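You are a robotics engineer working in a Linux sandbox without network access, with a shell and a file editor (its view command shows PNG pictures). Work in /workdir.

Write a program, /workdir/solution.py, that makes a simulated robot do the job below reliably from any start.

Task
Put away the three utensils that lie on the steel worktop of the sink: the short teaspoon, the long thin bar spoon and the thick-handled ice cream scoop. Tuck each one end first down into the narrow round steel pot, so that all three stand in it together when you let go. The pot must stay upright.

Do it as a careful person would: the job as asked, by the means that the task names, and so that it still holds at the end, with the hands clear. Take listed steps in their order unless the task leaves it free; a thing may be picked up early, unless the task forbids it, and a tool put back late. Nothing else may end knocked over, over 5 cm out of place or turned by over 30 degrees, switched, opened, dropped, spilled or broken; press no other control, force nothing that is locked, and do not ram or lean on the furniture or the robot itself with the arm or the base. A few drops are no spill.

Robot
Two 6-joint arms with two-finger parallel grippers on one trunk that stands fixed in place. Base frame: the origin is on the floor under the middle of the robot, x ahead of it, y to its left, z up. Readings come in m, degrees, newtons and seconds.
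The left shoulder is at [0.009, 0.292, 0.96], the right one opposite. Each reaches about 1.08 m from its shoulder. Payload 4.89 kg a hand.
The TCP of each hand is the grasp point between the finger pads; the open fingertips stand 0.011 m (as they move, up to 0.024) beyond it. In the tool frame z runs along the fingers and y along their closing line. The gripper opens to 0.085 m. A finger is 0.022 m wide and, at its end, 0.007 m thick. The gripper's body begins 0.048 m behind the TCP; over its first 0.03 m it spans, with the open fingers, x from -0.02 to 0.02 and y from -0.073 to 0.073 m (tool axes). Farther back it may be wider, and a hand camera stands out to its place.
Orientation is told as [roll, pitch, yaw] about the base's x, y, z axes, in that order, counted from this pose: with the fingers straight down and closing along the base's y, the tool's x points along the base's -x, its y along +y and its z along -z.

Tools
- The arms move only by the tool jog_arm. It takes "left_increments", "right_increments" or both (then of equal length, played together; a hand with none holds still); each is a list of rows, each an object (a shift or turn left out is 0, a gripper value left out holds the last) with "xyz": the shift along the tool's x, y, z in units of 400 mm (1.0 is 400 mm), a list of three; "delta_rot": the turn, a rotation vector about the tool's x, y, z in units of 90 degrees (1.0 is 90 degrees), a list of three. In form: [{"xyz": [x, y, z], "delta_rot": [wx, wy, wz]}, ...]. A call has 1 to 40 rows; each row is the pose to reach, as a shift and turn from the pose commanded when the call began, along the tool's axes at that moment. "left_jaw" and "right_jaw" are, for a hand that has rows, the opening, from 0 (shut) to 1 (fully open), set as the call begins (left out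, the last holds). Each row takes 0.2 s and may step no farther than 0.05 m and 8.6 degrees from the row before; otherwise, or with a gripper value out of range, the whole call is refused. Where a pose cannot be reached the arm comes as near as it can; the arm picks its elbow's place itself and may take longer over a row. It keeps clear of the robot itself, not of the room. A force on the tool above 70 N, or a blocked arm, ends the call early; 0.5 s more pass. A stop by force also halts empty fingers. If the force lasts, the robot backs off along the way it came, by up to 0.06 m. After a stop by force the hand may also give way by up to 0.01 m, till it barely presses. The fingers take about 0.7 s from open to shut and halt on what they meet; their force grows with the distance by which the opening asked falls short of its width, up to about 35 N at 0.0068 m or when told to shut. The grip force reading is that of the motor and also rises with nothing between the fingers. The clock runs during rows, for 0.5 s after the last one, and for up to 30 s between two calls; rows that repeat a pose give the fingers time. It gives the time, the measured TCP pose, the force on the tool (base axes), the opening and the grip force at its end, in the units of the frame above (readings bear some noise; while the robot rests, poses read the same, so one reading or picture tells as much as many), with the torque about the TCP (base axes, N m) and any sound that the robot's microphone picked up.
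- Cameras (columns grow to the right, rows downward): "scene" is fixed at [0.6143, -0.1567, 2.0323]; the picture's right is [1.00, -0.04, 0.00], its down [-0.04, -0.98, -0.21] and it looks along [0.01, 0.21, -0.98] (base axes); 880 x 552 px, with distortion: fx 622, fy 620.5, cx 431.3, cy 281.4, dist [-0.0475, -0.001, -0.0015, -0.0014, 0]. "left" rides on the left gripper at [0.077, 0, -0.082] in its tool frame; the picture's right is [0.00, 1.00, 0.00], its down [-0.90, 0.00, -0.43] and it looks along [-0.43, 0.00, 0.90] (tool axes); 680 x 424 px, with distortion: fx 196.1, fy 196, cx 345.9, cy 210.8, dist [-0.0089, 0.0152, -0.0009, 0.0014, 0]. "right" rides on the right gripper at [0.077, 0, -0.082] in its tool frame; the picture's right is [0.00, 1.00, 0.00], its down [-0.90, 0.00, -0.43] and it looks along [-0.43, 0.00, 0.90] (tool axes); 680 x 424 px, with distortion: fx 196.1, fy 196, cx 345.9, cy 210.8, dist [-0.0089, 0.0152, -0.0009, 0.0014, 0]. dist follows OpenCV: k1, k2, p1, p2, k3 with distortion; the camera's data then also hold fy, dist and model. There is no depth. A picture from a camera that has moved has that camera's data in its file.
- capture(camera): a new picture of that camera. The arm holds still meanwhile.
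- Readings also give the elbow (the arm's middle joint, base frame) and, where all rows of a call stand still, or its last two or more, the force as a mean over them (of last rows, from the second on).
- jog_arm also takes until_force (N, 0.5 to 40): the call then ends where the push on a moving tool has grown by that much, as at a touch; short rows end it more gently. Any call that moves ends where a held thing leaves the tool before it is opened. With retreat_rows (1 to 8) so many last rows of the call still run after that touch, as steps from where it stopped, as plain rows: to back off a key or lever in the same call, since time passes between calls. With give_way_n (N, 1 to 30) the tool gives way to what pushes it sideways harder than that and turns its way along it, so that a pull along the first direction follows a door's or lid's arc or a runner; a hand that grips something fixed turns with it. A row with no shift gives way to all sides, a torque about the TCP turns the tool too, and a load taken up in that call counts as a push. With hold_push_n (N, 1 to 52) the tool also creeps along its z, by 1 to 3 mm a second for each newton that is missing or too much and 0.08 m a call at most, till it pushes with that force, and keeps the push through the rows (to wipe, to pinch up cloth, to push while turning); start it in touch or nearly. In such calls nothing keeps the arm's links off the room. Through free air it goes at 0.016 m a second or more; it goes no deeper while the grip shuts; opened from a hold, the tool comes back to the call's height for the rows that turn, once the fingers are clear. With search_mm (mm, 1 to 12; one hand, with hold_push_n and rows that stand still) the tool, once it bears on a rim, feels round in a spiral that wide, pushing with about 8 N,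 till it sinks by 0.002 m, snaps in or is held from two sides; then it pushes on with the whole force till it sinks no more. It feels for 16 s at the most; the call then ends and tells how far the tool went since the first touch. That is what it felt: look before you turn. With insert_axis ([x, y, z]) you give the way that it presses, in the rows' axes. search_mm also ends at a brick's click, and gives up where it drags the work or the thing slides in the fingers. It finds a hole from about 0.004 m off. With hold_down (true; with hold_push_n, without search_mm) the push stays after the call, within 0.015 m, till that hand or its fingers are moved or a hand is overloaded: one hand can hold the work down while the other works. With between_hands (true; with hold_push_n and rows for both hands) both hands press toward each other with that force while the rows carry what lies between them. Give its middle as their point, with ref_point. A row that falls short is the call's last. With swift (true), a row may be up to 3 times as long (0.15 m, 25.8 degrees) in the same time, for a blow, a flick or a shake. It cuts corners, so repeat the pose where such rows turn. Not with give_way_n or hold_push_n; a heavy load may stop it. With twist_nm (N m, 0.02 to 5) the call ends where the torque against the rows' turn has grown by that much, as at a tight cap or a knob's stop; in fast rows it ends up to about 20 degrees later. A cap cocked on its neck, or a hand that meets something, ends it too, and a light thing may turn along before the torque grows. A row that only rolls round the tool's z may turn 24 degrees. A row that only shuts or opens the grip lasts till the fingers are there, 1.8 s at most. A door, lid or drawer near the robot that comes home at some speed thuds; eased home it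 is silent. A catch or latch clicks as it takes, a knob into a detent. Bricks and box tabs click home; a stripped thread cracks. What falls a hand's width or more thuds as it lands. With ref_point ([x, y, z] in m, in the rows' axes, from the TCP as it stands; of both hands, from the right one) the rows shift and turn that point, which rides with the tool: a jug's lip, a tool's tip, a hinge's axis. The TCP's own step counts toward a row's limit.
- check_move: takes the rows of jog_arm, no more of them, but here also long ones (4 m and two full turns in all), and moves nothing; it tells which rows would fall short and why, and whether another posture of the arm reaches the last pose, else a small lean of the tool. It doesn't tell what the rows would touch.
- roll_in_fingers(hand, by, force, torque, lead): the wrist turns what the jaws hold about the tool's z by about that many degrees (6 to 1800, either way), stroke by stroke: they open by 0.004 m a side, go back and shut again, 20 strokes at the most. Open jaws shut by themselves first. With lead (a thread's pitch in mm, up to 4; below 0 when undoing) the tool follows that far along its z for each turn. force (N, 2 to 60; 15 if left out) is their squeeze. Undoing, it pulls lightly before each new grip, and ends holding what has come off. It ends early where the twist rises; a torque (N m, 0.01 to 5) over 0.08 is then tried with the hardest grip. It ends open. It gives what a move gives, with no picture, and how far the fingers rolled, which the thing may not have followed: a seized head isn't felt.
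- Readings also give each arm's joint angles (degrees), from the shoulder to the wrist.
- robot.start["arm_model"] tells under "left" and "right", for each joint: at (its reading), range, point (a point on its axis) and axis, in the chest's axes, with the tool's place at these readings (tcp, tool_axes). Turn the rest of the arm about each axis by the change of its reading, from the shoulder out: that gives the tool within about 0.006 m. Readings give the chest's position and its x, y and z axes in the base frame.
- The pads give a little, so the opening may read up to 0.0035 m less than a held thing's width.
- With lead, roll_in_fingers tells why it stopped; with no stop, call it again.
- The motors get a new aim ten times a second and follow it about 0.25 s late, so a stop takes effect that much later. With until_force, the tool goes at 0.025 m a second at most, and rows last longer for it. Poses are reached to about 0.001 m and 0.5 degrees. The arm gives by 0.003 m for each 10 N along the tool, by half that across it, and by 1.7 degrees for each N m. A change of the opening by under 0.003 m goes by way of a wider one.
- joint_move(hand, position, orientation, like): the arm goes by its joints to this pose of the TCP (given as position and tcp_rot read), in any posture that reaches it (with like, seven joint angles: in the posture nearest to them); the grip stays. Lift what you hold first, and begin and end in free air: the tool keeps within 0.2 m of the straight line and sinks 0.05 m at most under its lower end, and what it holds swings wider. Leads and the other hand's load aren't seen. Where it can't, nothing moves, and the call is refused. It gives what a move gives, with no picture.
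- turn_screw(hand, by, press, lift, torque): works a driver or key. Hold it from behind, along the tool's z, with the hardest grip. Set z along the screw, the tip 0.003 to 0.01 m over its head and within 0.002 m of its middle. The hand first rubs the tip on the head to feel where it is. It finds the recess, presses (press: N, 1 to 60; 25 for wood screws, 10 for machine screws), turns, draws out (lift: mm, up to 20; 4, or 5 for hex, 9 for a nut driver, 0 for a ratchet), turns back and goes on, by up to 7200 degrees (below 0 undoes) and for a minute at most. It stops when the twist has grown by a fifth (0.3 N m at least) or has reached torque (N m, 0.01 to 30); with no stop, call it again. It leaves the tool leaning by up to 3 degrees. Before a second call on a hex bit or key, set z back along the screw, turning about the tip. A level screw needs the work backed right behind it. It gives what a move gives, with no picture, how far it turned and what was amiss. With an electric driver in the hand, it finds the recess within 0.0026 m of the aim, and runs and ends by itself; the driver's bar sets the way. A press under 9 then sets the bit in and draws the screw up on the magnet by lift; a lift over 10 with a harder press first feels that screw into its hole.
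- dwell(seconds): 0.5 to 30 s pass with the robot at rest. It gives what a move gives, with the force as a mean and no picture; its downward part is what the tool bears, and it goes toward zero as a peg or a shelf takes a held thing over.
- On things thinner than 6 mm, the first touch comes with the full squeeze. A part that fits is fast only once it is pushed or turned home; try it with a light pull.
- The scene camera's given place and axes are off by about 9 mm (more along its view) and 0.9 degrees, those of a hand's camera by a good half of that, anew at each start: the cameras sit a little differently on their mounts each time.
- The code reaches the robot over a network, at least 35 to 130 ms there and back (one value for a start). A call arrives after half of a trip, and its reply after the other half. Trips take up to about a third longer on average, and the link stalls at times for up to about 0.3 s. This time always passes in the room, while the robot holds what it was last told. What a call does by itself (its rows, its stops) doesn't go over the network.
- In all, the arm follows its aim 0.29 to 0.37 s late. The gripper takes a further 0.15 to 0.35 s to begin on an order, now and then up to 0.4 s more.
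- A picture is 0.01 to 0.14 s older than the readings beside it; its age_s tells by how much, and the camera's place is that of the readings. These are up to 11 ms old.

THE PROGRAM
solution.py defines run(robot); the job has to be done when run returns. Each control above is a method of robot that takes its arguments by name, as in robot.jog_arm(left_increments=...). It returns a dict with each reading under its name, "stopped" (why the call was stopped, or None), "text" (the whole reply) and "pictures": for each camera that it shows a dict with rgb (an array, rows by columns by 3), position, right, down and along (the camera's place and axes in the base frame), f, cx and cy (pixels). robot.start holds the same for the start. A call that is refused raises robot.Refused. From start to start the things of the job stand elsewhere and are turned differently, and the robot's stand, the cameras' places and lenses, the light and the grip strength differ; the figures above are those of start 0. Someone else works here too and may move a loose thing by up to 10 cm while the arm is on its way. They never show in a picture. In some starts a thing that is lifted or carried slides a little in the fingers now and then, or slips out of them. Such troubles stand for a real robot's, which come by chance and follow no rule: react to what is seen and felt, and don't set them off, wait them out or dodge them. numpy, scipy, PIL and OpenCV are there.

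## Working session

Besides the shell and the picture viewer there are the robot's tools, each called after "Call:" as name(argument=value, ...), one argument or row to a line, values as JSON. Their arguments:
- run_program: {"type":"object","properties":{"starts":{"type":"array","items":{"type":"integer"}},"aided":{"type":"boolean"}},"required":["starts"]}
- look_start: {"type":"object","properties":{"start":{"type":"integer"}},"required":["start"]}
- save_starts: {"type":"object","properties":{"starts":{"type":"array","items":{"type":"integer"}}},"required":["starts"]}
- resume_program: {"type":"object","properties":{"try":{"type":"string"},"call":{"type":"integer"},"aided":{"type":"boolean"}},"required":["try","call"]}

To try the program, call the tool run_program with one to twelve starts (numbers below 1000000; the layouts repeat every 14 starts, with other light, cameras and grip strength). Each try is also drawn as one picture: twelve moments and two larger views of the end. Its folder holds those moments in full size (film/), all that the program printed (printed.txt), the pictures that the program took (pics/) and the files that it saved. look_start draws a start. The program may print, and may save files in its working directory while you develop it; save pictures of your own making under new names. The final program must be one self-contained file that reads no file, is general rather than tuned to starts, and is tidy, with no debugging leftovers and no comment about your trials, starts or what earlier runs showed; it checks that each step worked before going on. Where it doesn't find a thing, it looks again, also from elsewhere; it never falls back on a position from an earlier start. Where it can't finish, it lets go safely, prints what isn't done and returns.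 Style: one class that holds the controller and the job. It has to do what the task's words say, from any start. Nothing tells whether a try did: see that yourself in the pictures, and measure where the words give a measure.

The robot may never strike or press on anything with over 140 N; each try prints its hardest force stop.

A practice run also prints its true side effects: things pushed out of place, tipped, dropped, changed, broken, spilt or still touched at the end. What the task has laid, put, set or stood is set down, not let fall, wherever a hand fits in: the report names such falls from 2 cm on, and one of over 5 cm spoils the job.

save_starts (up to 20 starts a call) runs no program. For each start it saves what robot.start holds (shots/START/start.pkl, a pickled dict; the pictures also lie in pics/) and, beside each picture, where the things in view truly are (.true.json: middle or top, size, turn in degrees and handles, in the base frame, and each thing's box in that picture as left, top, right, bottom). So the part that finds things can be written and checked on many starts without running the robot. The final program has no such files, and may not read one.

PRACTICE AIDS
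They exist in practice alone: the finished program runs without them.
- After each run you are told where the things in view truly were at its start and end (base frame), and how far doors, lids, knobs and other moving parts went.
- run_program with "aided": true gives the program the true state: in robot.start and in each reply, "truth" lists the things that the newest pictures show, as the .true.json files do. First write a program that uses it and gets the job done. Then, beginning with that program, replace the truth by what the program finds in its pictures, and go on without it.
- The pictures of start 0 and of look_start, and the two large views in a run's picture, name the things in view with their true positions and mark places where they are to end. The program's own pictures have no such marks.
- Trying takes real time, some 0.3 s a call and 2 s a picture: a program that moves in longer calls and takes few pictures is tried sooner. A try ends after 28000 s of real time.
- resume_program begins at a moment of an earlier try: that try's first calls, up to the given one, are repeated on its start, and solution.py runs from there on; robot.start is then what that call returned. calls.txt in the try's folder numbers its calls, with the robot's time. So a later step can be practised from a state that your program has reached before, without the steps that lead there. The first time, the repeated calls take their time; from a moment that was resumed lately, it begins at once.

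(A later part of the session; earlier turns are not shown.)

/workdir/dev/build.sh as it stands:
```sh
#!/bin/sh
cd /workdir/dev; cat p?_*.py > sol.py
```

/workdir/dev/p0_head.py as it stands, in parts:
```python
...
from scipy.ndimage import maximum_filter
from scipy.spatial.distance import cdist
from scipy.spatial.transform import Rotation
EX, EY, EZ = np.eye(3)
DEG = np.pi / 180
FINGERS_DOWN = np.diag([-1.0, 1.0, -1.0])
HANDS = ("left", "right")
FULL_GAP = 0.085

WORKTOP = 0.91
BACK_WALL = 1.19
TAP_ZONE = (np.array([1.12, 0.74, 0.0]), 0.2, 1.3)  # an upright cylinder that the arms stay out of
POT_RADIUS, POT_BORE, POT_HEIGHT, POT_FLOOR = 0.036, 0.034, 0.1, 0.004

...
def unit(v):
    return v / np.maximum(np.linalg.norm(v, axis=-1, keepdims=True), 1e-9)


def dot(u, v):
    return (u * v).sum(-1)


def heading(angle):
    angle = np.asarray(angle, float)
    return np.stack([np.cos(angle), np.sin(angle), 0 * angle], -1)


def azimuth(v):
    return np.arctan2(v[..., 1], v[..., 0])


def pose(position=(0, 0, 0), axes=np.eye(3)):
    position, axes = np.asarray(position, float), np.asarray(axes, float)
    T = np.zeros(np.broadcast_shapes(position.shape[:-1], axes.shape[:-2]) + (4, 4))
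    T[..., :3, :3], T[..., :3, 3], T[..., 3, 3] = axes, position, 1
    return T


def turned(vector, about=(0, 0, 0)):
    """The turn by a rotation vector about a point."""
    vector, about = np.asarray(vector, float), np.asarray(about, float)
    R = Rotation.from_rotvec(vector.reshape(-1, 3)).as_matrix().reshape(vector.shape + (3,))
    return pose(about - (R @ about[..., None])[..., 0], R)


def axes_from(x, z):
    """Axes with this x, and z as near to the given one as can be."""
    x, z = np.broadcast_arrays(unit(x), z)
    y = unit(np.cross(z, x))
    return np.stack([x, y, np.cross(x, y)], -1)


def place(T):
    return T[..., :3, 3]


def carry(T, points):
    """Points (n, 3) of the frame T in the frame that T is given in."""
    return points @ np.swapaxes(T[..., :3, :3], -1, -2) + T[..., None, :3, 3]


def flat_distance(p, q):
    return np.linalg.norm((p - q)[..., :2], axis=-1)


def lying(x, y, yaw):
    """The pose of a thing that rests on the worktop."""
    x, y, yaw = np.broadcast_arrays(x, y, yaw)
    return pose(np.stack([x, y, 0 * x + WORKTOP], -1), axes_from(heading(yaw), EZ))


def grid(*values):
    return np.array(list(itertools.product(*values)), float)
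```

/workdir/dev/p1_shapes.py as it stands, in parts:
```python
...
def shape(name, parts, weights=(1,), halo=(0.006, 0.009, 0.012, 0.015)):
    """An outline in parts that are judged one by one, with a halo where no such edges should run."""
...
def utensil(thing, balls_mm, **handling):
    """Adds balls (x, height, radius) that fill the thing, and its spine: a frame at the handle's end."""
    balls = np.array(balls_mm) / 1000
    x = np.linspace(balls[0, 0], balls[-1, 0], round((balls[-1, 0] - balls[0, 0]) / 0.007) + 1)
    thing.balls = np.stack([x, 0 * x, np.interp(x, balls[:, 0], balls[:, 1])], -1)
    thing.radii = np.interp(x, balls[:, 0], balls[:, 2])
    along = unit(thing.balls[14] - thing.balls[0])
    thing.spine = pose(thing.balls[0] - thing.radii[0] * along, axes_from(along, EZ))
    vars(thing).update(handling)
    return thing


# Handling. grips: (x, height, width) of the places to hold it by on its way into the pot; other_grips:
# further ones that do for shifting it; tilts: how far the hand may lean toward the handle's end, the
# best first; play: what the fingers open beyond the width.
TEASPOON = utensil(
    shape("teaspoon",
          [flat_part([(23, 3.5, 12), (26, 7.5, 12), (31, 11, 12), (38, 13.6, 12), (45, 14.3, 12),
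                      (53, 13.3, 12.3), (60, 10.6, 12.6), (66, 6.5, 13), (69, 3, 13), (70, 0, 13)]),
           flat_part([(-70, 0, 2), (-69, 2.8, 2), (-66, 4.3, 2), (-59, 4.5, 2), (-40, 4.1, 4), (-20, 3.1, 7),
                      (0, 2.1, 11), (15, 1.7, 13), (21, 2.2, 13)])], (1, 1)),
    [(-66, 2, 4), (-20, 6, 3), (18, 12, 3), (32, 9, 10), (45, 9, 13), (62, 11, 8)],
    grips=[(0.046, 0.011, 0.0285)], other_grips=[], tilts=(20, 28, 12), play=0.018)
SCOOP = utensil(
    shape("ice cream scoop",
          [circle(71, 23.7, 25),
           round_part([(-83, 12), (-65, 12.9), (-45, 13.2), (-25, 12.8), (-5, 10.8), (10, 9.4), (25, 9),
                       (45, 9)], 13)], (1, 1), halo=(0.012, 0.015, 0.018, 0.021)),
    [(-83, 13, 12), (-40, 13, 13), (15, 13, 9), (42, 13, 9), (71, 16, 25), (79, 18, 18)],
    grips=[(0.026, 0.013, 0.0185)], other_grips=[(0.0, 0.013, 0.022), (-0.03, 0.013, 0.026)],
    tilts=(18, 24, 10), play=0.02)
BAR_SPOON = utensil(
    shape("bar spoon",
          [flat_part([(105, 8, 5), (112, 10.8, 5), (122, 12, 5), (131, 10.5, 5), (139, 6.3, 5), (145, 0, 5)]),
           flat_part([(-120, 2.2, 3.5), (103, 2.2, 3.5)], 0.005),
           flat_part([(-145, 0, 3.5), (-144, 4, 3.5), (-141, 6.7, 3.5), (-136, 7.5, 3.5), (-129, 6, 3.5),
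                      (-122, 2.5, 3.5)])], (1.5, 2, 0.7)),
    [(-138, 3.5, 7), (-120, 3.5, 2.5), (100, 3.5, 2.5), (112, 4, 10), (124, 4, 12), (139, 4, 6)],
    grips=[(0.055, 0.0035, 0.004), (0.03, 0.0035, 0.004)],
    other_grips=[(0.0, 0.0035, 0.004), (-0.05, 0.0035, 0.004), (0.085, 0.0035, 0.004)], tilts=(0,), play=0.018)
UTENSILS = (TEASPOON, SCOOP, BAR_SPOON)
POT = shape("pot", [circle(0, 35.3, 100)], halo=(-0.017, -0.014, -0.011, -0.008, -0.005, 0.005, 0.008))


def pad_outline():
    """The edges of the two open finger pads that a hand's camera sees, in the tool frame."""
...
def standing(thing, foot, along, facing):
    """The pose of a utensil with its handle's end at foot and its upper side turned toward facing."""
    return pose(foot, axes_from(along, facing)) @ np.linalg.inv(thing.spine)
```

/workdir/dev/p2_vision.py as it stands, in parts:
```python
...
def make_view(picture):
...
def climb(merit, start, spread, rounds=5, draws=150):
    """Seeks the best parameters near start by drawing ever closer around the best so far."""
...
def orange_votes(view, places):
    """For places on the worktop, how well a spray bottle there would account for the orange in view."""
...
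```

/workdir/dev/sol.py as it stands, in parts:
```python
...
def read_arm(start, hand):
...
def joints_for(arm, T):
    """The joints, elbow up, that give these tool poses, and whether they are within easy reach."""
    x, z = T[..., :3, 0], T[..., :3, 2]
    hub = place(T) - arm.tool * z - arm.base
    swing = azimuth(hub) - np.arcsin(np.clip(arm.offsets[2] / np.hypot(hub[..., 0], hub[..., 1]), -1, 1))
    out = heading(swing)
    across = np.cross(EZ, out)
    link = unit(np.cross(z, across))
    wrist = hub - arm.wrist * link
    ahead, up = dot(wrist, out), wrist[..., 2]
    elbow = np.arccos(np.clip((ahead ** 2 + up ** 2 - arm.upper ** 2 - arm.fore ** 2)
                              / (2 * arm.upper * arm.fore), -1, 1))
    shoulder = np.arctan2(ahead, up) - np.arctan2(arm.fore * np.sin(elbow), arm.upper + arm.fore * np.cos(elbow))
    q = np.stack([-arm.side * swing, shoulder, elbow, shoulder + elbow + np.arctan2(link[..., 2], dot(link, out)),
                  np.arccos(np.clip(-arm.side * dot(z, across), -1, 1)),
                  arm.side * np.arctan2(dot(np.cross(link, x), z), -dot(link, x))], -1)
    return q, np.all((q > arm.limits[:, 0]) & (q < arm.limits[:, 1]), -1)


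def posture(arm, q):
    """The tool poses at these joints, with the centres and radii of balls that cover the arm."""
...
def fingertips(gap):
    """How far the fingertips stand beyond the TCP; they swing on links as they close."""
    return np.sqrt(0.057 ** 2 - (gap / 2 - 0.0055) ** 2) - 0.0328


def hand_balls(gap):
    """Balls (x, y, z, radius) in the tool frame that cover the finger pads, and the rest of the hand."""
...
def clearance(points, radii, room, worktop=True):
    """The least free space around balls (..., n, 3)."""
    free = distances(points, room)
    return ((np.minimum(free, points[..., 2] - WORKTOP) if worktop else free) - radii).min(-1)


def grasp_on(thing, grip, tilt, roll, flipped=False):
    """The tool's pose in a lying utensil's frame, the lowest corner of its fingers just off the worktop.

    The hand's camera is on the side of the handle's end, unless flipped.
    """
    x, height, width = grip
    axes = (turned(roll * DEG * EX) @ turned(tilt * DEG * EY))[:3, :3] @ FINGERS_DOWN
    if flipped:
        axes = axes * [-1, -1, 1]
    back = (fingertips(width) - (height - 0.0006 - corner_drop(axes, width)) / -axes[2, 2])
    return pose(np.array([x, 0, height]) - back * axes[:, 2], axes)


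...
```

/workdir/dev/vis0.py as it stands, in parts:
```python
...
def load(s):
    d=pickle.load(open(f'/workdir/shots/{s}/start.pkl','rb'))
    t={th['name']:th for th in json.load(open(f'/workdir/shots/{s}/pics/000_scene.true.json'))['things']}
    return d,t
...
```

View /workdir/start0/pics/000_scene.png

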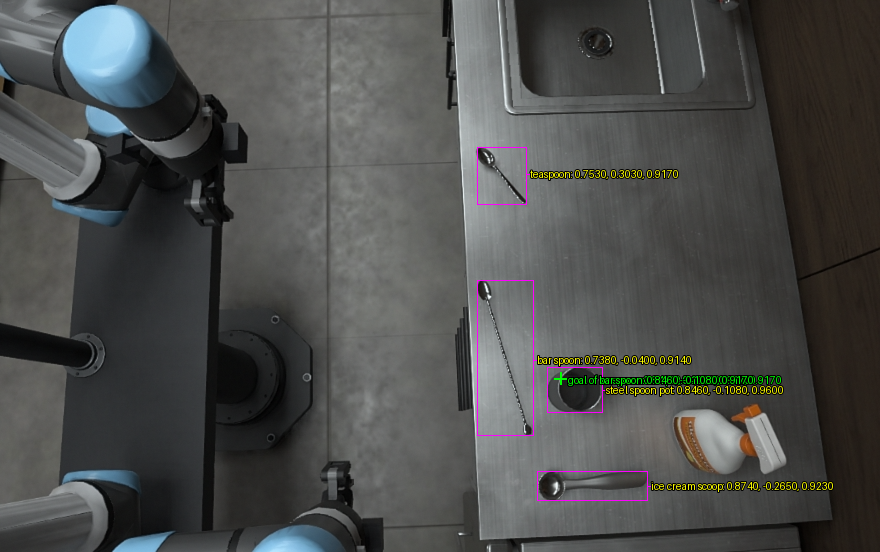

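```bash
cd /workdir; cat dev/e3.py; cat dev/e2.py; ls runs/*; python - <<'E'
import sys; sys.path.insert(0,'dev')
from vis0 import *
for s in range(14):
    d,t=load(s)
    print(s, ' | '.join(f"{n[:5]} {np.round(t[n]['centre'][:2],3)} {t[n].get('yaw')}" for n in ('steel spoon pot','teaspoon','ice cream scoop','bar spoon')), [ (n,np.round(v['centre'],2).tolist()) for n,v in t.items() if n not in ('steel spoon pot','teaspoon','ice cream scoop','bar spoon')])
print(d.keys()); print(d['left_position'],d['right_position'],d['chest position'])
E
```

```text
def run(robot):
    d=Dev(robot)
    T=dict(d.truth)
    h='left'
    name='teaspoon'
    for s,gap,phi in ((-0.056,0.02,0),(0.047,0.042,0),(-0.058,0.02,20)):
        th=d.truth[name]; c=np.array(th['centre']); a=heading(np.radians(th['yaw']))
        R=grasp_frame(a*(1 if s<0 else -1),np.radians(phi))
        if phi==0 and s<0: R=grasp_frame(-a,0)
        g=np.array([c[0],c[1],0.91])+a*s-0.024*R[:,2]-0.011*R[:,0]*0+EZ*0.011*np.sin(np.radians(phi))
        d.swing(h,g+0.1*EZ,R,jaw=gap); d.line(h,g+0.006*EZ,step=0.02)
        d.line(h,g-0.008*EZ,step=0.002,until_force=3); d.show(h,'touch'); print(g)
        g=d.pose(h)[0]
        if gap>0.03: g=g+0.002*EZ; d.line(h,g)
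        d.jaw(h,0); d.show(h,'closed'); d.shot(h,'closed')
        d.line(h,g+0.15*EZ,step=0.02); d.show(h,'lifted'); d.shot(h,'lifted'); print(d.truth[name])
        mid=np.array([0.56,-0.02,1.15])
        R2=grasp_frame(-EX,np.radians(-phi)*0)
        ax=R2@R.T@a
        d.swing(h,mid+ax*s,R2)
        Ro=frame(np.cos(np.radians(25.5))*EY-np.sin(np.radians(25.5))*EZ,-EZ)
        po=mid+np.array([0,-0.165,-0.035])-Ro@np.array([0.077,0,-0.082])
        d.swing('right',po-0.1*EY,Ro); d.line('right',po); d.show('right','obs'); d.shot('right','side'+name.split()[0]); print(d.truth[name])
        d.line('right',po-0.2*EY)
        d.swing(h,g+0.15*EZ,R); d.line(h,g+0.01*EZ); d.line(h,g+0.001*EZ,step=0.004); d.jaw(h,gap); d.line(h,g+0.15*EZ); d.shot(h,'after')
def run(robot):
    d=Dev(robot)
    T=dict(d.truth)
    PARK={'left':np.array([0.42,0.5,1.25]),'right':np.array([0.42,-0.5,1.25])}
    d.swing('right',PARK['right'],R_DOWN)
    h='left'
    d.swing(h,np.array([0.75,0.30,1.05]),R_DOWN)
    d.line(h,np.array([0.82,0.32,0.96]))
    for gap in (0.085,0.045,0.02,0.003):
        d.jaw(h,gap); d.line(h,np.array([0.82,0.32,0.945]))
        t=time.time()
        r=d.line(h,np.array([0.82,0.32,0.915]),step=0.002,until_force=3); d.show(h,f'touch {gap}')
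        d.line(h,np.array([0.82,0.32,0.95]))
    print(r['text'])
    d.line(h,np.array([0.82,0.32,1.1]))
    for name,s,gap in (('teaspoon',-0.056,0.025),('bar spoon',0.04,0.025),('ice cream scoop',0.03,0.045)):
        th=T[name]; c=np.array(th['centre']); a=heading(np.radians(th['yaw']))
        d.jaw(h,0.085)
        n=np.cross(EZ,a)
        if n[0]<0: n=-n
        R=grasp_frame(-n,np.radians(-15))
        p=np.array([c[0],c[1],0.965])+n*0.06
        if name=='teaspoon': R=grasp_frame(n,np.radians(20)); p=np.array([c[0],c[1],0.955])-n*0.05
        if name!='ice cream scoop':
            d.swing(h,p+0.12*EZ,R); d.line(h,p); d.shot(h,'top'+name.split()[0]); d.line(h,p+0.12*EZ)
        sg=-1 if name!='bar spoon' else 1
        R=grasp_frame(a*sg,0)
        g=np.array([c[0],c[1],0.9355])+a*s
        d.swing(h,g+0.12*EZ,R,jaw=gap); d.line(h,g+0.04*EZ); d.shot(h,'hover'); d.line(h,g,step=0.01); d.shot(h,'at')
        r=d.note(robot.dwell(seconds=3)); d.show(h,'empty')
        d.jaw(h,0); d.show(h,'closed'); d.shot(h,'closed')
        d.line(h,g+0.15*EZ,step=0.02); r=d.note(robot.dwell(seconds=3)); d.show(h,'lifted'); d.shot(h,'lifted'); print(d.truth[name])
        mid=np.array([0.56,-0.02,1.15])
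        R2=grasp_frame(-EX,0)
        ax=R2@R.T@a
        d.swing(h,mid+ax*s,R2)
        Ro=frame(np.cos(np.radians(25.5))*EY-np.sin(np.radians(25.5))*EZ,-EZ)
        po=mid+np.array([0,-0.19,-0.035])-Ro@np.array([0.077,0,-0.082])
        d.swing('right',po-0.1*EY,Ro); d.line('right',po); d.show('right','obs'); d.shot('right','side'+name.split()[0]); print(d.truth[name])
        d.line('right',po-0.2*EY)
        d.swing(h,g+0.15*EZ,R); d.line(h,g+0.01*EZ); d.line(h,g,step=0.004); d.jaw(h,gap); d.line(h,g+0.15*EZ)
runs/002_start5:
00_teaspoon_left.pkl
01_bar_left.pkl
02_ice_left.pkl
03_pot_left.pkl
04_pot_left.pkl
05_arm_scene.pkl
06_jaw30_left.pkl
07_jaw0_left.pkl
calls.txt
film
film.png
pics
printed.txt
solution.py

runs/003_start5:
00_topteaspoon_left.pkl
01_hover_left.pkl
02_at_left.pkl
03_closed_left.pkl
04_lifted_left.pkl
05_sideteaspoon_right.pkl
06_topbar_left.pkl
07_hover_left.pkl
08_at_left.pkl
09_closed_left.pkl
10_lifted_left.pkl
11_sidebar_right.pkl
12_hover_left.pkl
13_at_left.pkl
14_closed_left.pkl
15_lifted_left.pkl
16_sideice_right.pkl
calls.txt
film
film.png
pics
printed.txt
solution.py

runs/004_start5:
00_closed_left.pkl
01_lifted_left.pkl
02_sideteaspoon_right.pkl
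03_after_left.pkl
04_closed_left.pkl
05_lifted_left.pkl
06_sideteaspoon_right.pkl
07_after_left.pkl
08_closed_left.pkl
09_lifted_left.pkl
10_sideteaspoon_right.pkl
11_after_left.pkl
calls.txt
film
film.png
pics
printed.txt
solution.py
0 steel [ 0.846 -0.108] -103.0 | teasp [0.753 0.303] 127.0 | ice c [ 0.874 -0.265] -179.0 | bar s [ 0.738 -0.04 ] 104.0 []
1 steel [0.931 0.297] 30.0 | teasp [0.712 0.367] 149.0 | ice c [ 0.875 -0.051] 151.0 | bar s [0.652 0.129] -84.0 []
2 steel [0.841 0.101] 139.0 | teasp [0.771 0.261] 67.0 | ice c [ 0.819 -0.25 ] -110.0 | bar s [ 0.68  -0.004] -67.0 []
3 steel [0.684 0.081] 58.0 | teasp [0.958 0.178] 22.0 | ice c [ 0.771 -0.209] 118.0 | bar s [ 0.634 -0.153] 98.0 []
4 steel [ 0.897 -0.011] -174.0 | teasp [0.85  0.172] 107.0 | ice c [ 0.728 -0.235] -45.0 | bar s [0.717 0.244] 65.0 []
5 steel [0.792 0.165] 55.0 | teasp [0.669 0.309] -23.0 | ice c [ 0.731 -0.155] -91.0 | bar s [0.657 0.039] 86.0 []
6 steel [0.873 0.16 ] -165.0 | teasp [0.701 0.362] 140.0 | ice c [0.749 0.113] -71.0 | bar s [0.832 0.241] 179.0 []
7 steel [0.95  0.299] -138.0 | teasp [0.747 0.419] 39.0 | ice c [ 0.683 -0.052] 122.0 | bar s [0.682 0.195] 64.0 []
8 steel [0.764 0.268] -144.0 | teasp [0.916 0.379] -124.0 | ice c [ 0.879 -0.032] -73.0 | bar s [0.668 0.123] -87.0 []
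9 steel [0.816 0.158] -79.0 | teasp [0.687 0.334] -14.0 | ice c [ 0.848 -0.02 ] 111.0 | bar s [ 0.71 -0.05] -95.0 []
10 steel [0.906 0.069] 3.0 | teasp [0.817 0.196] -81.0 | ice c [ 0.959 -0.034] 6.0 | bar s [0.724 0.   ] -87.0 []
11 steel [0.921 0.066] 23.0 | teasp [0.936 0.199] -119.0 | ice c [ 0.808 -0.11 ] -109.0 | bar s [0.658 0.028] 94.0 []
12 steel [0.667 0.118] -27.0 | teasp [0.717 0.282] 155.0 | ice c [ 0.792 -0.261] -121.0 | bar s [ 0.664 -0.14 ] 89.0 []
13 steel [0.995 0.19 ] -114.0 | teasp [0.661 0.256] 63.0 | ice c [0.875 0.022] -32.0 | bar s [0.697 0.025] 78.0 []
dict_keys(['stopped', 'text', 'time', 'left_position', 'left_tcp_rot', 'left_force', 'left_wrist_torque', 'left_finger_gap', 'left_grasp_force', 'left_joint angles', 'left_elbow', 'right_position', 'right_tcp_rot', 'right_force', 'right_wrist_torque', 'right_finger_gap', 'right_grasp_force', 'right_joint angles', 'right_elbow', 'chest position', 'chest axes', 'pictures', 'arm_model'])
[0.4418, 0.3449, 1.2757] [0.3806, -0.0759, 1.2809] [-0.0001, 0.0, 0.9599]
```

```bash
cd /workdir; python - <<'E'
import pickle,cv2,numpy as np
ims=[]
for f in ('runs/004_start5/05_lifted_left.pkl','runs/003_start5/10_lifted_left.pkl','runs/003_start5/15_lifted_left.pkl','runs/003_start5/11_sidebar_right.pkl'):
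    d=pickle.load(open(f,'rb')); ims.append(np.asarray(d['pic']['rgb'])[...,::-1])
ims=[cv2.resize(i[:,170:520],None,fx=2,fy=2,interpolation=cv2.INTER_CUBIC) for i in ims[:3]]
cv2.imwrite('m0.png',np.hstack(ims))
E
```

```text
(no output)
```

View /workdir/m0.png

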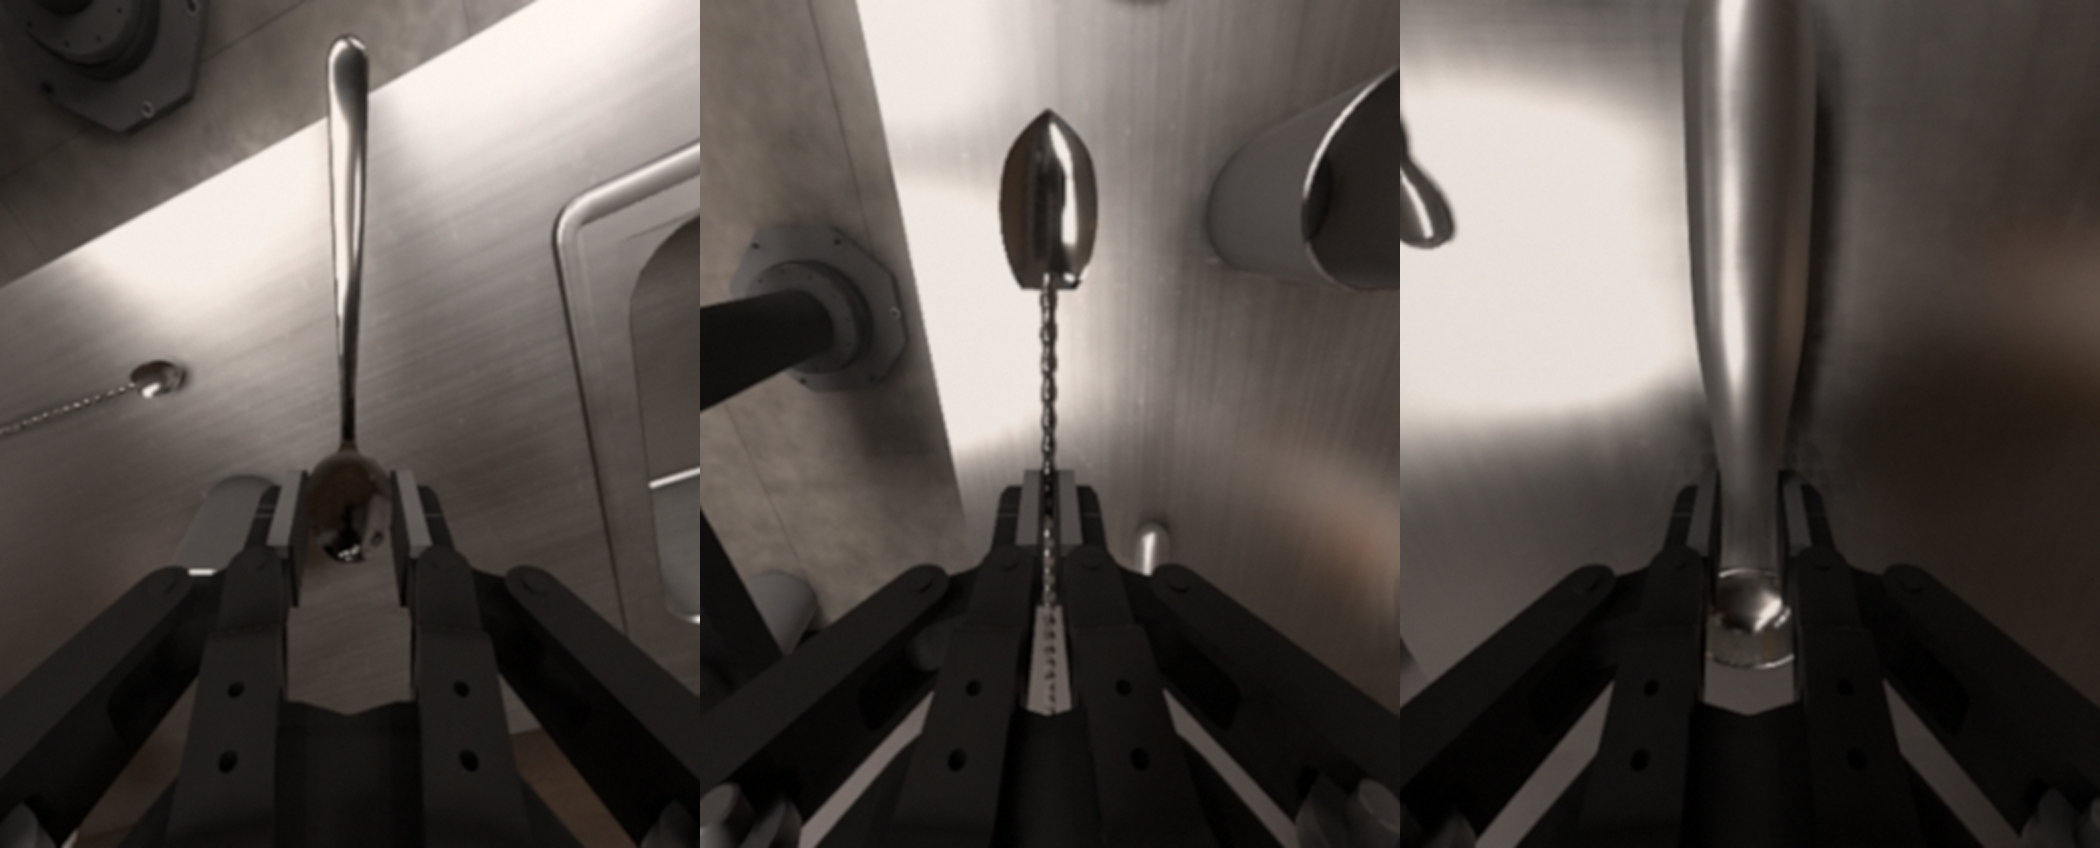

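```bash
cd /workdir/dev; cp p3_arm.py old_p3.txt; cp p1_shapes.py old_p1.txt; cp p2_vision.py old_p2.txt
python - <<'E'
import re
s=open('p1_shapes.py').read()
s=s.replace('''its spine: a frame at the handle's end."""''','''its spine: a frame at the first of them."""''')
s=s.replace('''    along = unit(thing.balls[14] - thing.balls[0])
    thing.spine = pose(thing.balls[0] - thing.radii[0] * along, axes_from(along, EZ))
''','''    thing.spine = pose(thing.balls[0], axes_from(thing.balls[14] - thing.balls[0], EZ))
''')
s=s.replace('''# further ones that do for shifting it; tilts: how far the hand may lean toward the handle's end, the
# best first; play: what the fingers open beyond the width.''','''# further ones that do for shifting it; tilts, rolls: how far the hand may lean along and across it;
# flipped: the camera goes on the side of the bowl, as the handle is too long for its view.''')
s=s.replace("other_grips=[], tilts=(20, 28, 12), play=0.018)","other_grips=[], tilts=(20, 28, 12), rolls=(0, -8, 8), flipped=False)")
s=s.replace("grips=[(0.026, 0.013, 0.0185)]","grips=[(0.028, 0.013, 0.0185)]")
s=s.replace("tilts=(18, 24, 10), play=0.02)","tilts=(12, 20, 4), rolls=(0, -14, 14), flipped=False)")
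s=s.replace("tilts=(0,), play=0.018)","\n    tilts=(0,), rolls=(0,), flipped=True)").replace("0.004)], \n","0.004)],\n")
s=s.replace("UTENSILS = (TEASPOON, SCOOP, BAR_SPOON)","UTENSILS = (SCOOP, TEASPOON, BAR_SPOON)")
s=s.replace('''0.005, 0.008))

''','''0.005, 0.008))
POT.balls, POT.radii = np.outer((0.025, 0.05, 0.075), EZ), np.full(3, 0.04)

''',1)
open('p1_shapes.py','w').write(s)

s=open('p0_head.py').read()
s=s.replace("from scipy.spatial.distance","from scipy.sparse.csgraph import shortest_path\nfrom scipy.spatial.distance")
s=s.replace("FULL_GAP = 0.085\n","FULL_GAP = 0.085\nPLAY = 0.02  # what the fingers open beyond a thing's width\n")
s=s.replace("BACK_WALL = 1.19\n","BACK_WALL = 1.19\nWORK_CENTRE, WORK_REACH = np.array([0.84, 0.08, WORKTOP]), (0.30, 0.52)  # where things are sought\n")
open('p0_head.py','w').write(s)

s=open('p3_arm.py').read()
s=s.replace('"""The joints, elbow up, that give these tool poses, and whether they are within easy reach."""','"""The joints, elbow up, that give these tool poses, and how far they are within their limits."""')
s=s.replace("return q, np.all((q > arm.limits[:, 0]) & (q < arm.limits[:, 1]), -1)","return q, np.minimum(q - arm.limits[:, 0], arm.limits[:, 1] - q).min(-1)")
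s=s[:s.index("def grasp_on")]+'''def free_space(arm, T, gap, room, load=None, low=False):
    """The room to spare for an arm, its hand and its load at these tool poses, and its joints' slack.

    With low, the fingers and the load may come down to the worktop.
    """
    q, slack = joints_for(arm, T)
    _, centres, radii = posture(arm, q)
    pads, body = hand_balls(gap)
    free = [clearance(centres, radii + 0.012, room), clearance(carry(T, body[:, :3]), body[:, 3] + 0.002, room),
            clearance(carry(T, pads[:, :3]), pads[:, 3], room, not low)]
    if load:
        free.append(clearance(carry(T @ load.pose, load.shape.balls), load.shape.radii, room, not low))
    return np.min(free, 0), slack


def lack(value, wanted, scale):
    """A cost for falling short of what is wanted."""
    return (np.maximum(wanted - value, 0) / scale) ** 2


def joint_travel(arm, T0, T1):
    return np.abs(joints_for(arm, T0)[0] - joints_for(arm, T1)[0]) @ [1, 1, 0.7, 0.5, 0.5, 0.35]


def lowest_corner(T, gap):
    """The height of the fingertips' lowest corner."""
    up = T[..., 2, :]
    return (up[..., 3] + fingertips(gap) * up[..., 2]
            - 0.009 * np.abs(up[..., 0]) - (gap / 2 + 0.005) * np.abs(up[..., 1]))


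def hold_on(grip, tilt, roll, flipped):
    """A way to hold a lying utensil: the tool's pose in its frame, the fingers just off the worktop.

    The fingers point toward the handle's end by tilt; the camera is on that side unless flipped.
    """
    x, height, width = grip
    axes = (turned(roll * DEG * EX) @ turned(tilt * DEG * EY))[:3, :3] @ FINGERS_DOWN
    tool = pose((x, 0, height), axes * [-1, -1, 1] if flipped else axes)
    lowest = min(lowest_corner(tool, width), lowest_corner(tool, width + PLAY))
    return Record(tool=tool @ pose((0.0006 - lowest) / axes[2, 2] * EZ), width=width, kind=(x, tilt, flipped))


def holds_for_pot(thing):
    return [hold_on(grip, tilt, roll, thing.flipped)
            for roll in thing.rolls for tilt in thing.tilts for grip in thing.grips]


def holds_for_shifting(thing):
    tilts = (0, -15, 15, -28, 28, -40, 40) if len(thing.tilts) > 1 else thing.tilts
    return [hold_on(grip, tilt, roll, flipped) for roll in thing.rolls for tilt in tilts
            for grip in thing.grips + thing.other_grips for flipped in (False, True)]


def grasp_cost(arm, T, width, room):
    """The cost of coming down to these tool poses at the worktop and leaving them; infinite if it can't be done."""
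    way = np.stack([T, T @ pose(-0.03 * EZ), T @ pose(-0.07 * EZ), pose(0.04 * EZ) @ T])
    free, slack = (v.min(0) for v in free_space(arm, way, width + PLAY, room, low=True))
    return np.where((free > 0) & (slack > 0), lack(free, 0.015, 0.008) + lack(slack, 15 * DEG, 12 * DEG), np.inf)


def way_into_pot(thing, pot, v):
    """Poses (7, n) of a utensil that keeps its lean on the way from the pot's floor up over its mouth.

    v holds (x, y) from the pot's axis of the foot, of the stem at the rim and of the foot where it
    enters, and then the heading that the utensil faces.
    """
    heights = (POT_FLOOR + thing.radii[0], POT_HEIGHT, POT_HEIGHT + thing.radii[0])
    foot, stem, entry = (pot + np.insert(v[:, 2 * i:2 * i + 2], 2, z, 1) for i, z in enumerate(heights))
    feet = [foot + share * (entry - foot) for share in np.linspace(0, 1, 5)] + [entry + z * EZ for z in (0.015, 0.04)]
    return standing(thing, np.stack(feet), stem - foot, heading(v[:, 6]))


def plan_insertion(arm, load, width, room, guess=None):
    """The best way into the pot for a load, with room to spare and ending as it will lean by itself."""
    thing, grasp = load.shape, np.linalg.inv(load.pose)
    wall = Record(posts=[], pot=room.pot, balls=[])
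    rest = Record(posts=room.posts, pot=None, balls=room.balls)
    wall_gaps = np.array([0.003, 0.004, 0.005, 0.007, 0.012, 0.012, 0.012])[:, None]

    def judge(v):
        way = way_into_pot(thing, room.pot, v)
        balls = carry(way, thing.balls)
        inside = POT_BORE - thing.radii[0] - flat_distance(balls[:, :, 0], room.pot)
        to_wall = np.minimum(clearance(balls, thing.radii, wall, False), inside)
        to_rest = clearance(balls, thing.radii, rest, False).min(0)
        tools = way[[0, 0, 2, 4, 6]] @ grasp
        tools[1] = tools[1] @ pose(-0.05 * EZ)
        free, slack = (np.vstack(pair).min(0) for pair in zip(free_space(arm, tools[:2], width + PLAY, room),
                                                              free_space(arm, tools[2:], width, room)))
        lean = (way[0] @ thing.spine)[:, :2, 0]
        cost = (lack(to_wall, wall_gaps, 0.003).max(0) + lack(to_rest, 0.008, 0.003) + lack(free, 0.007, 0.003)
                + lack(slack, 15 * DEG, 8 * DEG) + 5 * (0.55 - np.linalg.norm(lean, axis=1)) + lack(lean[:, 0], 0.3, 0.6))
        return cost, (to_wall.min(0) > 0) & (to_rest > -0.002) & (free > 0.001) & (slack > 0)

    if guess is None:
        rng = np.random.default_rng(0)
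        foot, stem = (heading(rng.uniform(0, 7, 12000))[:, :2] * rng.uniform(0.3, 1, (12000, 1)) ** 0.4
                      * (POT_BORE - thing.radii[0] - 0.003) for _ in range(2))
        tries = np.column_stack([foot, stem, (foot + stem) / 2, rng.uniform(0, 2 * np.pi, 12000)])
        tries = tries[joints_for(arm, way_into_pot(thing, room.pot, tries)[0] @ grasp)[1] > 0][:1500]
        starts = tries[np.argsort(judge(tries)[0])[:3]] if len(tries) else []
    else:
        starts = [guess]
    best = Record(cost=np.inf)
    for start in starts:
        values = climb(lambda v: -judge(v)[0], start, [0.004] * 6 + [0.2], 6, 100)
        cost, possible = (v[0] for v in judge(values[None]))
        if possible and cost < best.cost:
            best = Record(cost=cost, values=values, way=way_into_pot(thing, room.pot, values[None])[:, 0])
    return best


def viewpoints(arm, target, sides):
    """Tool poses from which the camera sees target so far to the side, and a cost of how poorly."""
    yaw, lean, swerve, distance, side = grid(np.arange(0, 360, 30) * DEG, np.array([0, 20, 35, 50]) * DEG,
                                             np.arange(-90, 91, 45) * DEG, (0.18, 0.23, 0.3, 0.4), sides).T
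    z = np.sin(lean)[:, None] * heading(azimuth(target - arm.base) + swerve) - np.cos(lean)[:, None] * EZ
    axes = axes_from(np.cross(heading(yaw), z), z)
    sight = unit(np.stack([0 * side - 0.15, side, 0 * side + 1], -1))
    T = pose(target, axes) @ pose(-distance[:, None] * sight - HAND_CAMERA)
    steep = -dot(axes[:, 2], sight)
    return T, 8 * distance + lack(steep, 0.9, 0.15)


def stride(T, step):
    """The running length of a series of poses, in steps of this many metres or the like in degrees."""
    shift = np.linalg.norm(np.diff(place(T), axis=0), axis=-1) / step
    turn = Rotation.from_matrix(np.swapaxes(T[:-1, :3, :3], 1, 2) @ T[1:, :3, :3]).magnitude() / DEG
    return np.r_[0, np.cumsum(np.maximum(shift, turn / min(7, 200 * step + 1)) + 1e-6)]


def rows_along(way, step):
    """Poses on a way (a function of shares from 0 to 1), a step apart and closer near its two ends."""
    shares = np.linspace(0, 1, 40)
    lengths = stride(way(shares), step)
    count = int(np.ceil(lengths[-1] + min(lengths[-1], 2.0)))
    pace = np.minimum(1, np.minimum(np.arange(1, count + 1), np.arange(count, 0, -1)) / 3)
    return way(np.interp(np.cumsum(pace) / pace.sum() * lengths[-1], lengths, shares))


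def straight(T0, T1):
    turn = Rotation.from_matrix(T0[:3, :3].T @ T1[:3, :3]).as_rotvec()
    return lambda shares: pose(place(T0) + np.outer(shares, place(T1) - place(T0)),
                               T0[:3, :3] @ turned(np.outer(shares, turn))[:, :3, :3])


def swung(arm, T0, T1, point):
    """The way on which the tool turns as the joints have it while a point of its frame goes straight."""
    ends = np.stack([T0, T1])
    (q0, q1), (p0, p1) = joints_for(arm, ends)[0], carry(ends, point[None])[:, 0]
    return lambda shares: pose(p0 + np.outer(shares, p1 - p0),
                               posture(arm, q0 + np.outer(shares, q1 - q0))[0][:, :3, :3]) @ pose(-point)


def parked(arm):
    return pose((0.38, 0.45 * arm.side, 1.25), FINGERS_DOWN)


def plan_route(arm, start, goal, gap, room, load):
    """The legs of a short way between two tool poses that keeps well clear of everything, or None."""
    point = place(load.pose) if load else np.zeros(3)
    stops = [start, goal, parked(arm)]
    for T in (start, goal):
        inward = unit((arm.base - place(T)) * [1, 1, 0])
        stops += [pose(up * EZ + back * inward) @ T for up, back in ((0.05, 0), (0.13, 0.03), (0.25, 0.1), (0.06, 0.15))]
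        stops.append(T @ pose(-0.08 * EZ))
    at_stops = free_space(arm, np.stack(stops), gap, room, load)[0]
    needed = np.r_[np.minimum(at_stops[:2] - 0.003, 0.008), np.full(len(stops) - 2, 0.008)]
    costs = np.zeros((len(stops), len(stops)))
    for i, j in itertools.combinations(range(len(stops)), 2):
        way = swung(arm, stops[i], stops[j], point)
        T = way(np.linspace(0, 1, 3 + int(stride(way(np.linspace(0, 1, 6)), 0.015)[-1])))
        free, slack = free_space(arm, T, gap, room, load)
        smooth = np.abs(np.diff(joints_for(arm, T)[0], axis=0)).max() < 25 * DEG
        if smooth and slack.min() > -4 * DEG and free.min() > min(needed[i], needed[j]):
            risk = lack(free, 0.05, 0.015) + (lack(carry(T, point[None])[:, 0, 0], 0.72, 0.04) if load else 0)
            costs[i, j] = 4 + stride(T, 0.015)[-1] * (1 + risk.mean())
    before = shortest_path(costs, directed=False, indices=0, return_predecessors=True)[1]
    legs, last = [], 1
    while before[last] >= 0:
        legs.insert(0, swung(arm, stops[before[last]], stops[last], point))
        last = before[last]
    return legs or None


'''
open('p3_arm.py','w').write(s)
s=open('p0_head.py').read()
s=s.replace("FULL_GAP = 0.085\n","HAND_CAMERA = np.array([0.077, 0, -0.082])\nFULL_GAP = 0.085\n")
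open('p0_head.py','w').write(s)
E
cat > t8.py <<'E'
import sys,time; sys.path.insert(0,'dev')
from sol import *
from vis0 import load
np.set_printoptions(precision=3,suppress=True,linewidth=200)
def truth_pose(t): return lying(t['centre'][0],t['centre'][1],np.radians(t['yaw']))
order={'s':(SCOOP,TEASPOON,BAR_SPOON),'t':(TEASPOON,SCOOP,BAR_SPOON)}[sys.argv[1]]
for s in map(int,sys.argv[2:]):
    d,t=load(s); arms={h:read_arm(d,h) for h in HANDS}
    places=np.dstack([*np.meshgrid(np.arange(0.55,1.3,0.01),np.arange(-0.7,0.9,0.01)),np.full((160,75),WORKTOP)])
    votes=sum(orange_votes(make_view(p),places) for p in d['pictures'].values())
    b=places.reshape(-1,3)[votes.argmax()]
    pot=np.r_[t['steel spoon pot']['centre'][:2],WORKTOP]
    P={th.name:truth_pose(t[th.name]) for th in UTENSILS}
    print('start',s,'pot',pot,'bottle',b)
    for th in order:
        t0=time.time()
        room=Record(posts=[TAP_ZONE,(b,0.085,WORKTOP+0.29)],pot=pot,balls=[(carry(P[o.name],o.balls),o.radii) for o in UTENSILS if o is not th])
        res=[];cache={}
        for h in HANDS:
            for hold in holds_for_pot(th):
                c=grasp_cost(arms[h],P[th.name]@hold.tool,hold.width,room)
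                k=(h,hold.kind)
                if k not in cache and (np.isfinite(c) or hold.kind[1]==th.tilts[0]): cache[k]=plan_insertion(arms[h],Record(shape=th,pose=np.linalg.inv(hold.tool)),hold.width,room)
                if k in cache: res.append((float(c)+cache[k].cost,float(c),cache[k].cost,h,hold,cache[k]))
        res.sort(key=lambda r:(r[0],r[2]))
        r=res[0]; pl=r[5]
        sh=min((float(grasp_cost(arms[h],P[th.name]@hold.tool,hold.width,room)),h,hold.kind) for h in HANDS for hold in holds_for_shifting(th))
        if np.isfinite(pl.cost):
            P[th.name]=pl.way[0]; al=(pl.way[0]@th.spine)[:3,0]; z=(pl.way[0]@r[4].tool)[:3,2]
            print(f'  {th.name[:8]:8} {r[3]:5} {r[4].kind} pick {r[1]:.1f} put {r[2]:.1f} lean {np.degrees(np.arccos(al[2])):.0f} dir {np.degrees(azimuth(al)):.0f} tool az {np.degrees(azimuth(z)):.0f} el {np.degrees(np.arcsin(-z[2])):.0f}',pl.values*1000//1,'shift',sh if not np.isfinite(r[1]) else '',f'{time.time()-t0:.1f}s')
        else: print('  ',th.name,'NO PUT',sh)
E
./build.sh; cd ..; python dev/t8.py s 0 1 2 3
```

```text
start 0 pot [ 0.846 -0.108  0.91 ] bottle [ 1.05 -0.19  0.91]
  ice crea left  (0.028, 12, False) pick inf put 0.7 lean 24 dir -51 tool az -4 el 29 [ -18.    8.    6.  -21.    1.   -8. 2917.] shift (0.0, 'right', (-0.03, 15, True)) 1.5s
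  teaspoon left  (0.046, 12, False) pick 0.0 put 1.6 lean 14 dir -36 tool az -71 el 28 [  -2.   25.   17.   11.    9.   15. 1978.] shift  2.9s
  bar spoo right (0.055, 0, True) pick 0.0 put 7.6 lean 20 dir 136 tool az 51 el 2 [  23.   -3.   -1.   20.    0.   13. 4038.] shift  3.4s
start 1 pot [0.931 0.297 0.91 ] bottle [ 0.99 -0.05  0.91]
  ice crea left  (0.028, 12, False) pick inf put 0.8 lean 23 dir -34 tool az -28 el 35 [ -20.    1.   11.  -19.   -1.   -4. 2625.] shift (0.0, 'left', (0.028, 15, True)) 0.6s
  teaspoon left  (0.046, 12, False) pick 0.0 put 1.8 lean 11 dir -24 tool az -37 el 27 [ -10.   25.    7.   18.   -6.   14. 2511.] shift  1.6s
  bar spoo left  (0.055, 0, True) pick 0.0 put 6.5 lean 19 dir -120 tool az -38 el 3 [  11.   23.   -4.   -4.   -3.    0. 2467.] shift  1.9s
start 2 pot [0.841 0.101 0.91 ] bottle [ 0.98 -0.17  0.91]
  ice crea right (0.028, 4, False) pick 0.0 put 0.7 lean 24 dir 35 tool az 68 el 25 [ -10.  -17.   20.    5.   -5.   -5. 4238.] shift  2.3s
  teaspoon left  (0.046, 20, False) pick 0.0 put 1.2 lean 20 dir -83 tool az -8 el 31 [ -19.   20.  -15.  -14.   -9.    8. 2800.] shift  2.7s
  bar spoo left  (0.055, 0, True) pick 0.0 put 2.6 lean 19 dir -134 tool az -50 el 2 [  -2.   25.  -23.    3.  -12.   10. 2257.] shift  3.3s
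start 3 pot [0.684 0.081 0.91 ] bottle [ 0.97 -0.27  0.91]
  ice crea right (0.028, 4, False) pick 0.0 put 0.7 lean 24 dir 35 tool az 68 el 25 [ -10.  -17.   20.    5.   -5.   -5. 4238.] shift  2.2s
  teaspoon right (0.046, 20, False) pick inf put 1.2 lean 20 dir -82 tool az -10 el 32 [ -19.   19.  -15.  -15.  -13.    2. 2756.] shift (0.0, 'left', (0.046, -28, False)) 1.2s
  bar spoo left  (0.055, 0, True) pick 0.0 put 2.5 lean 23 dir -150 tool az -126 el 21 [  5.  24. -27.   6.  -6.  15. 879.] shift  3.5s
```

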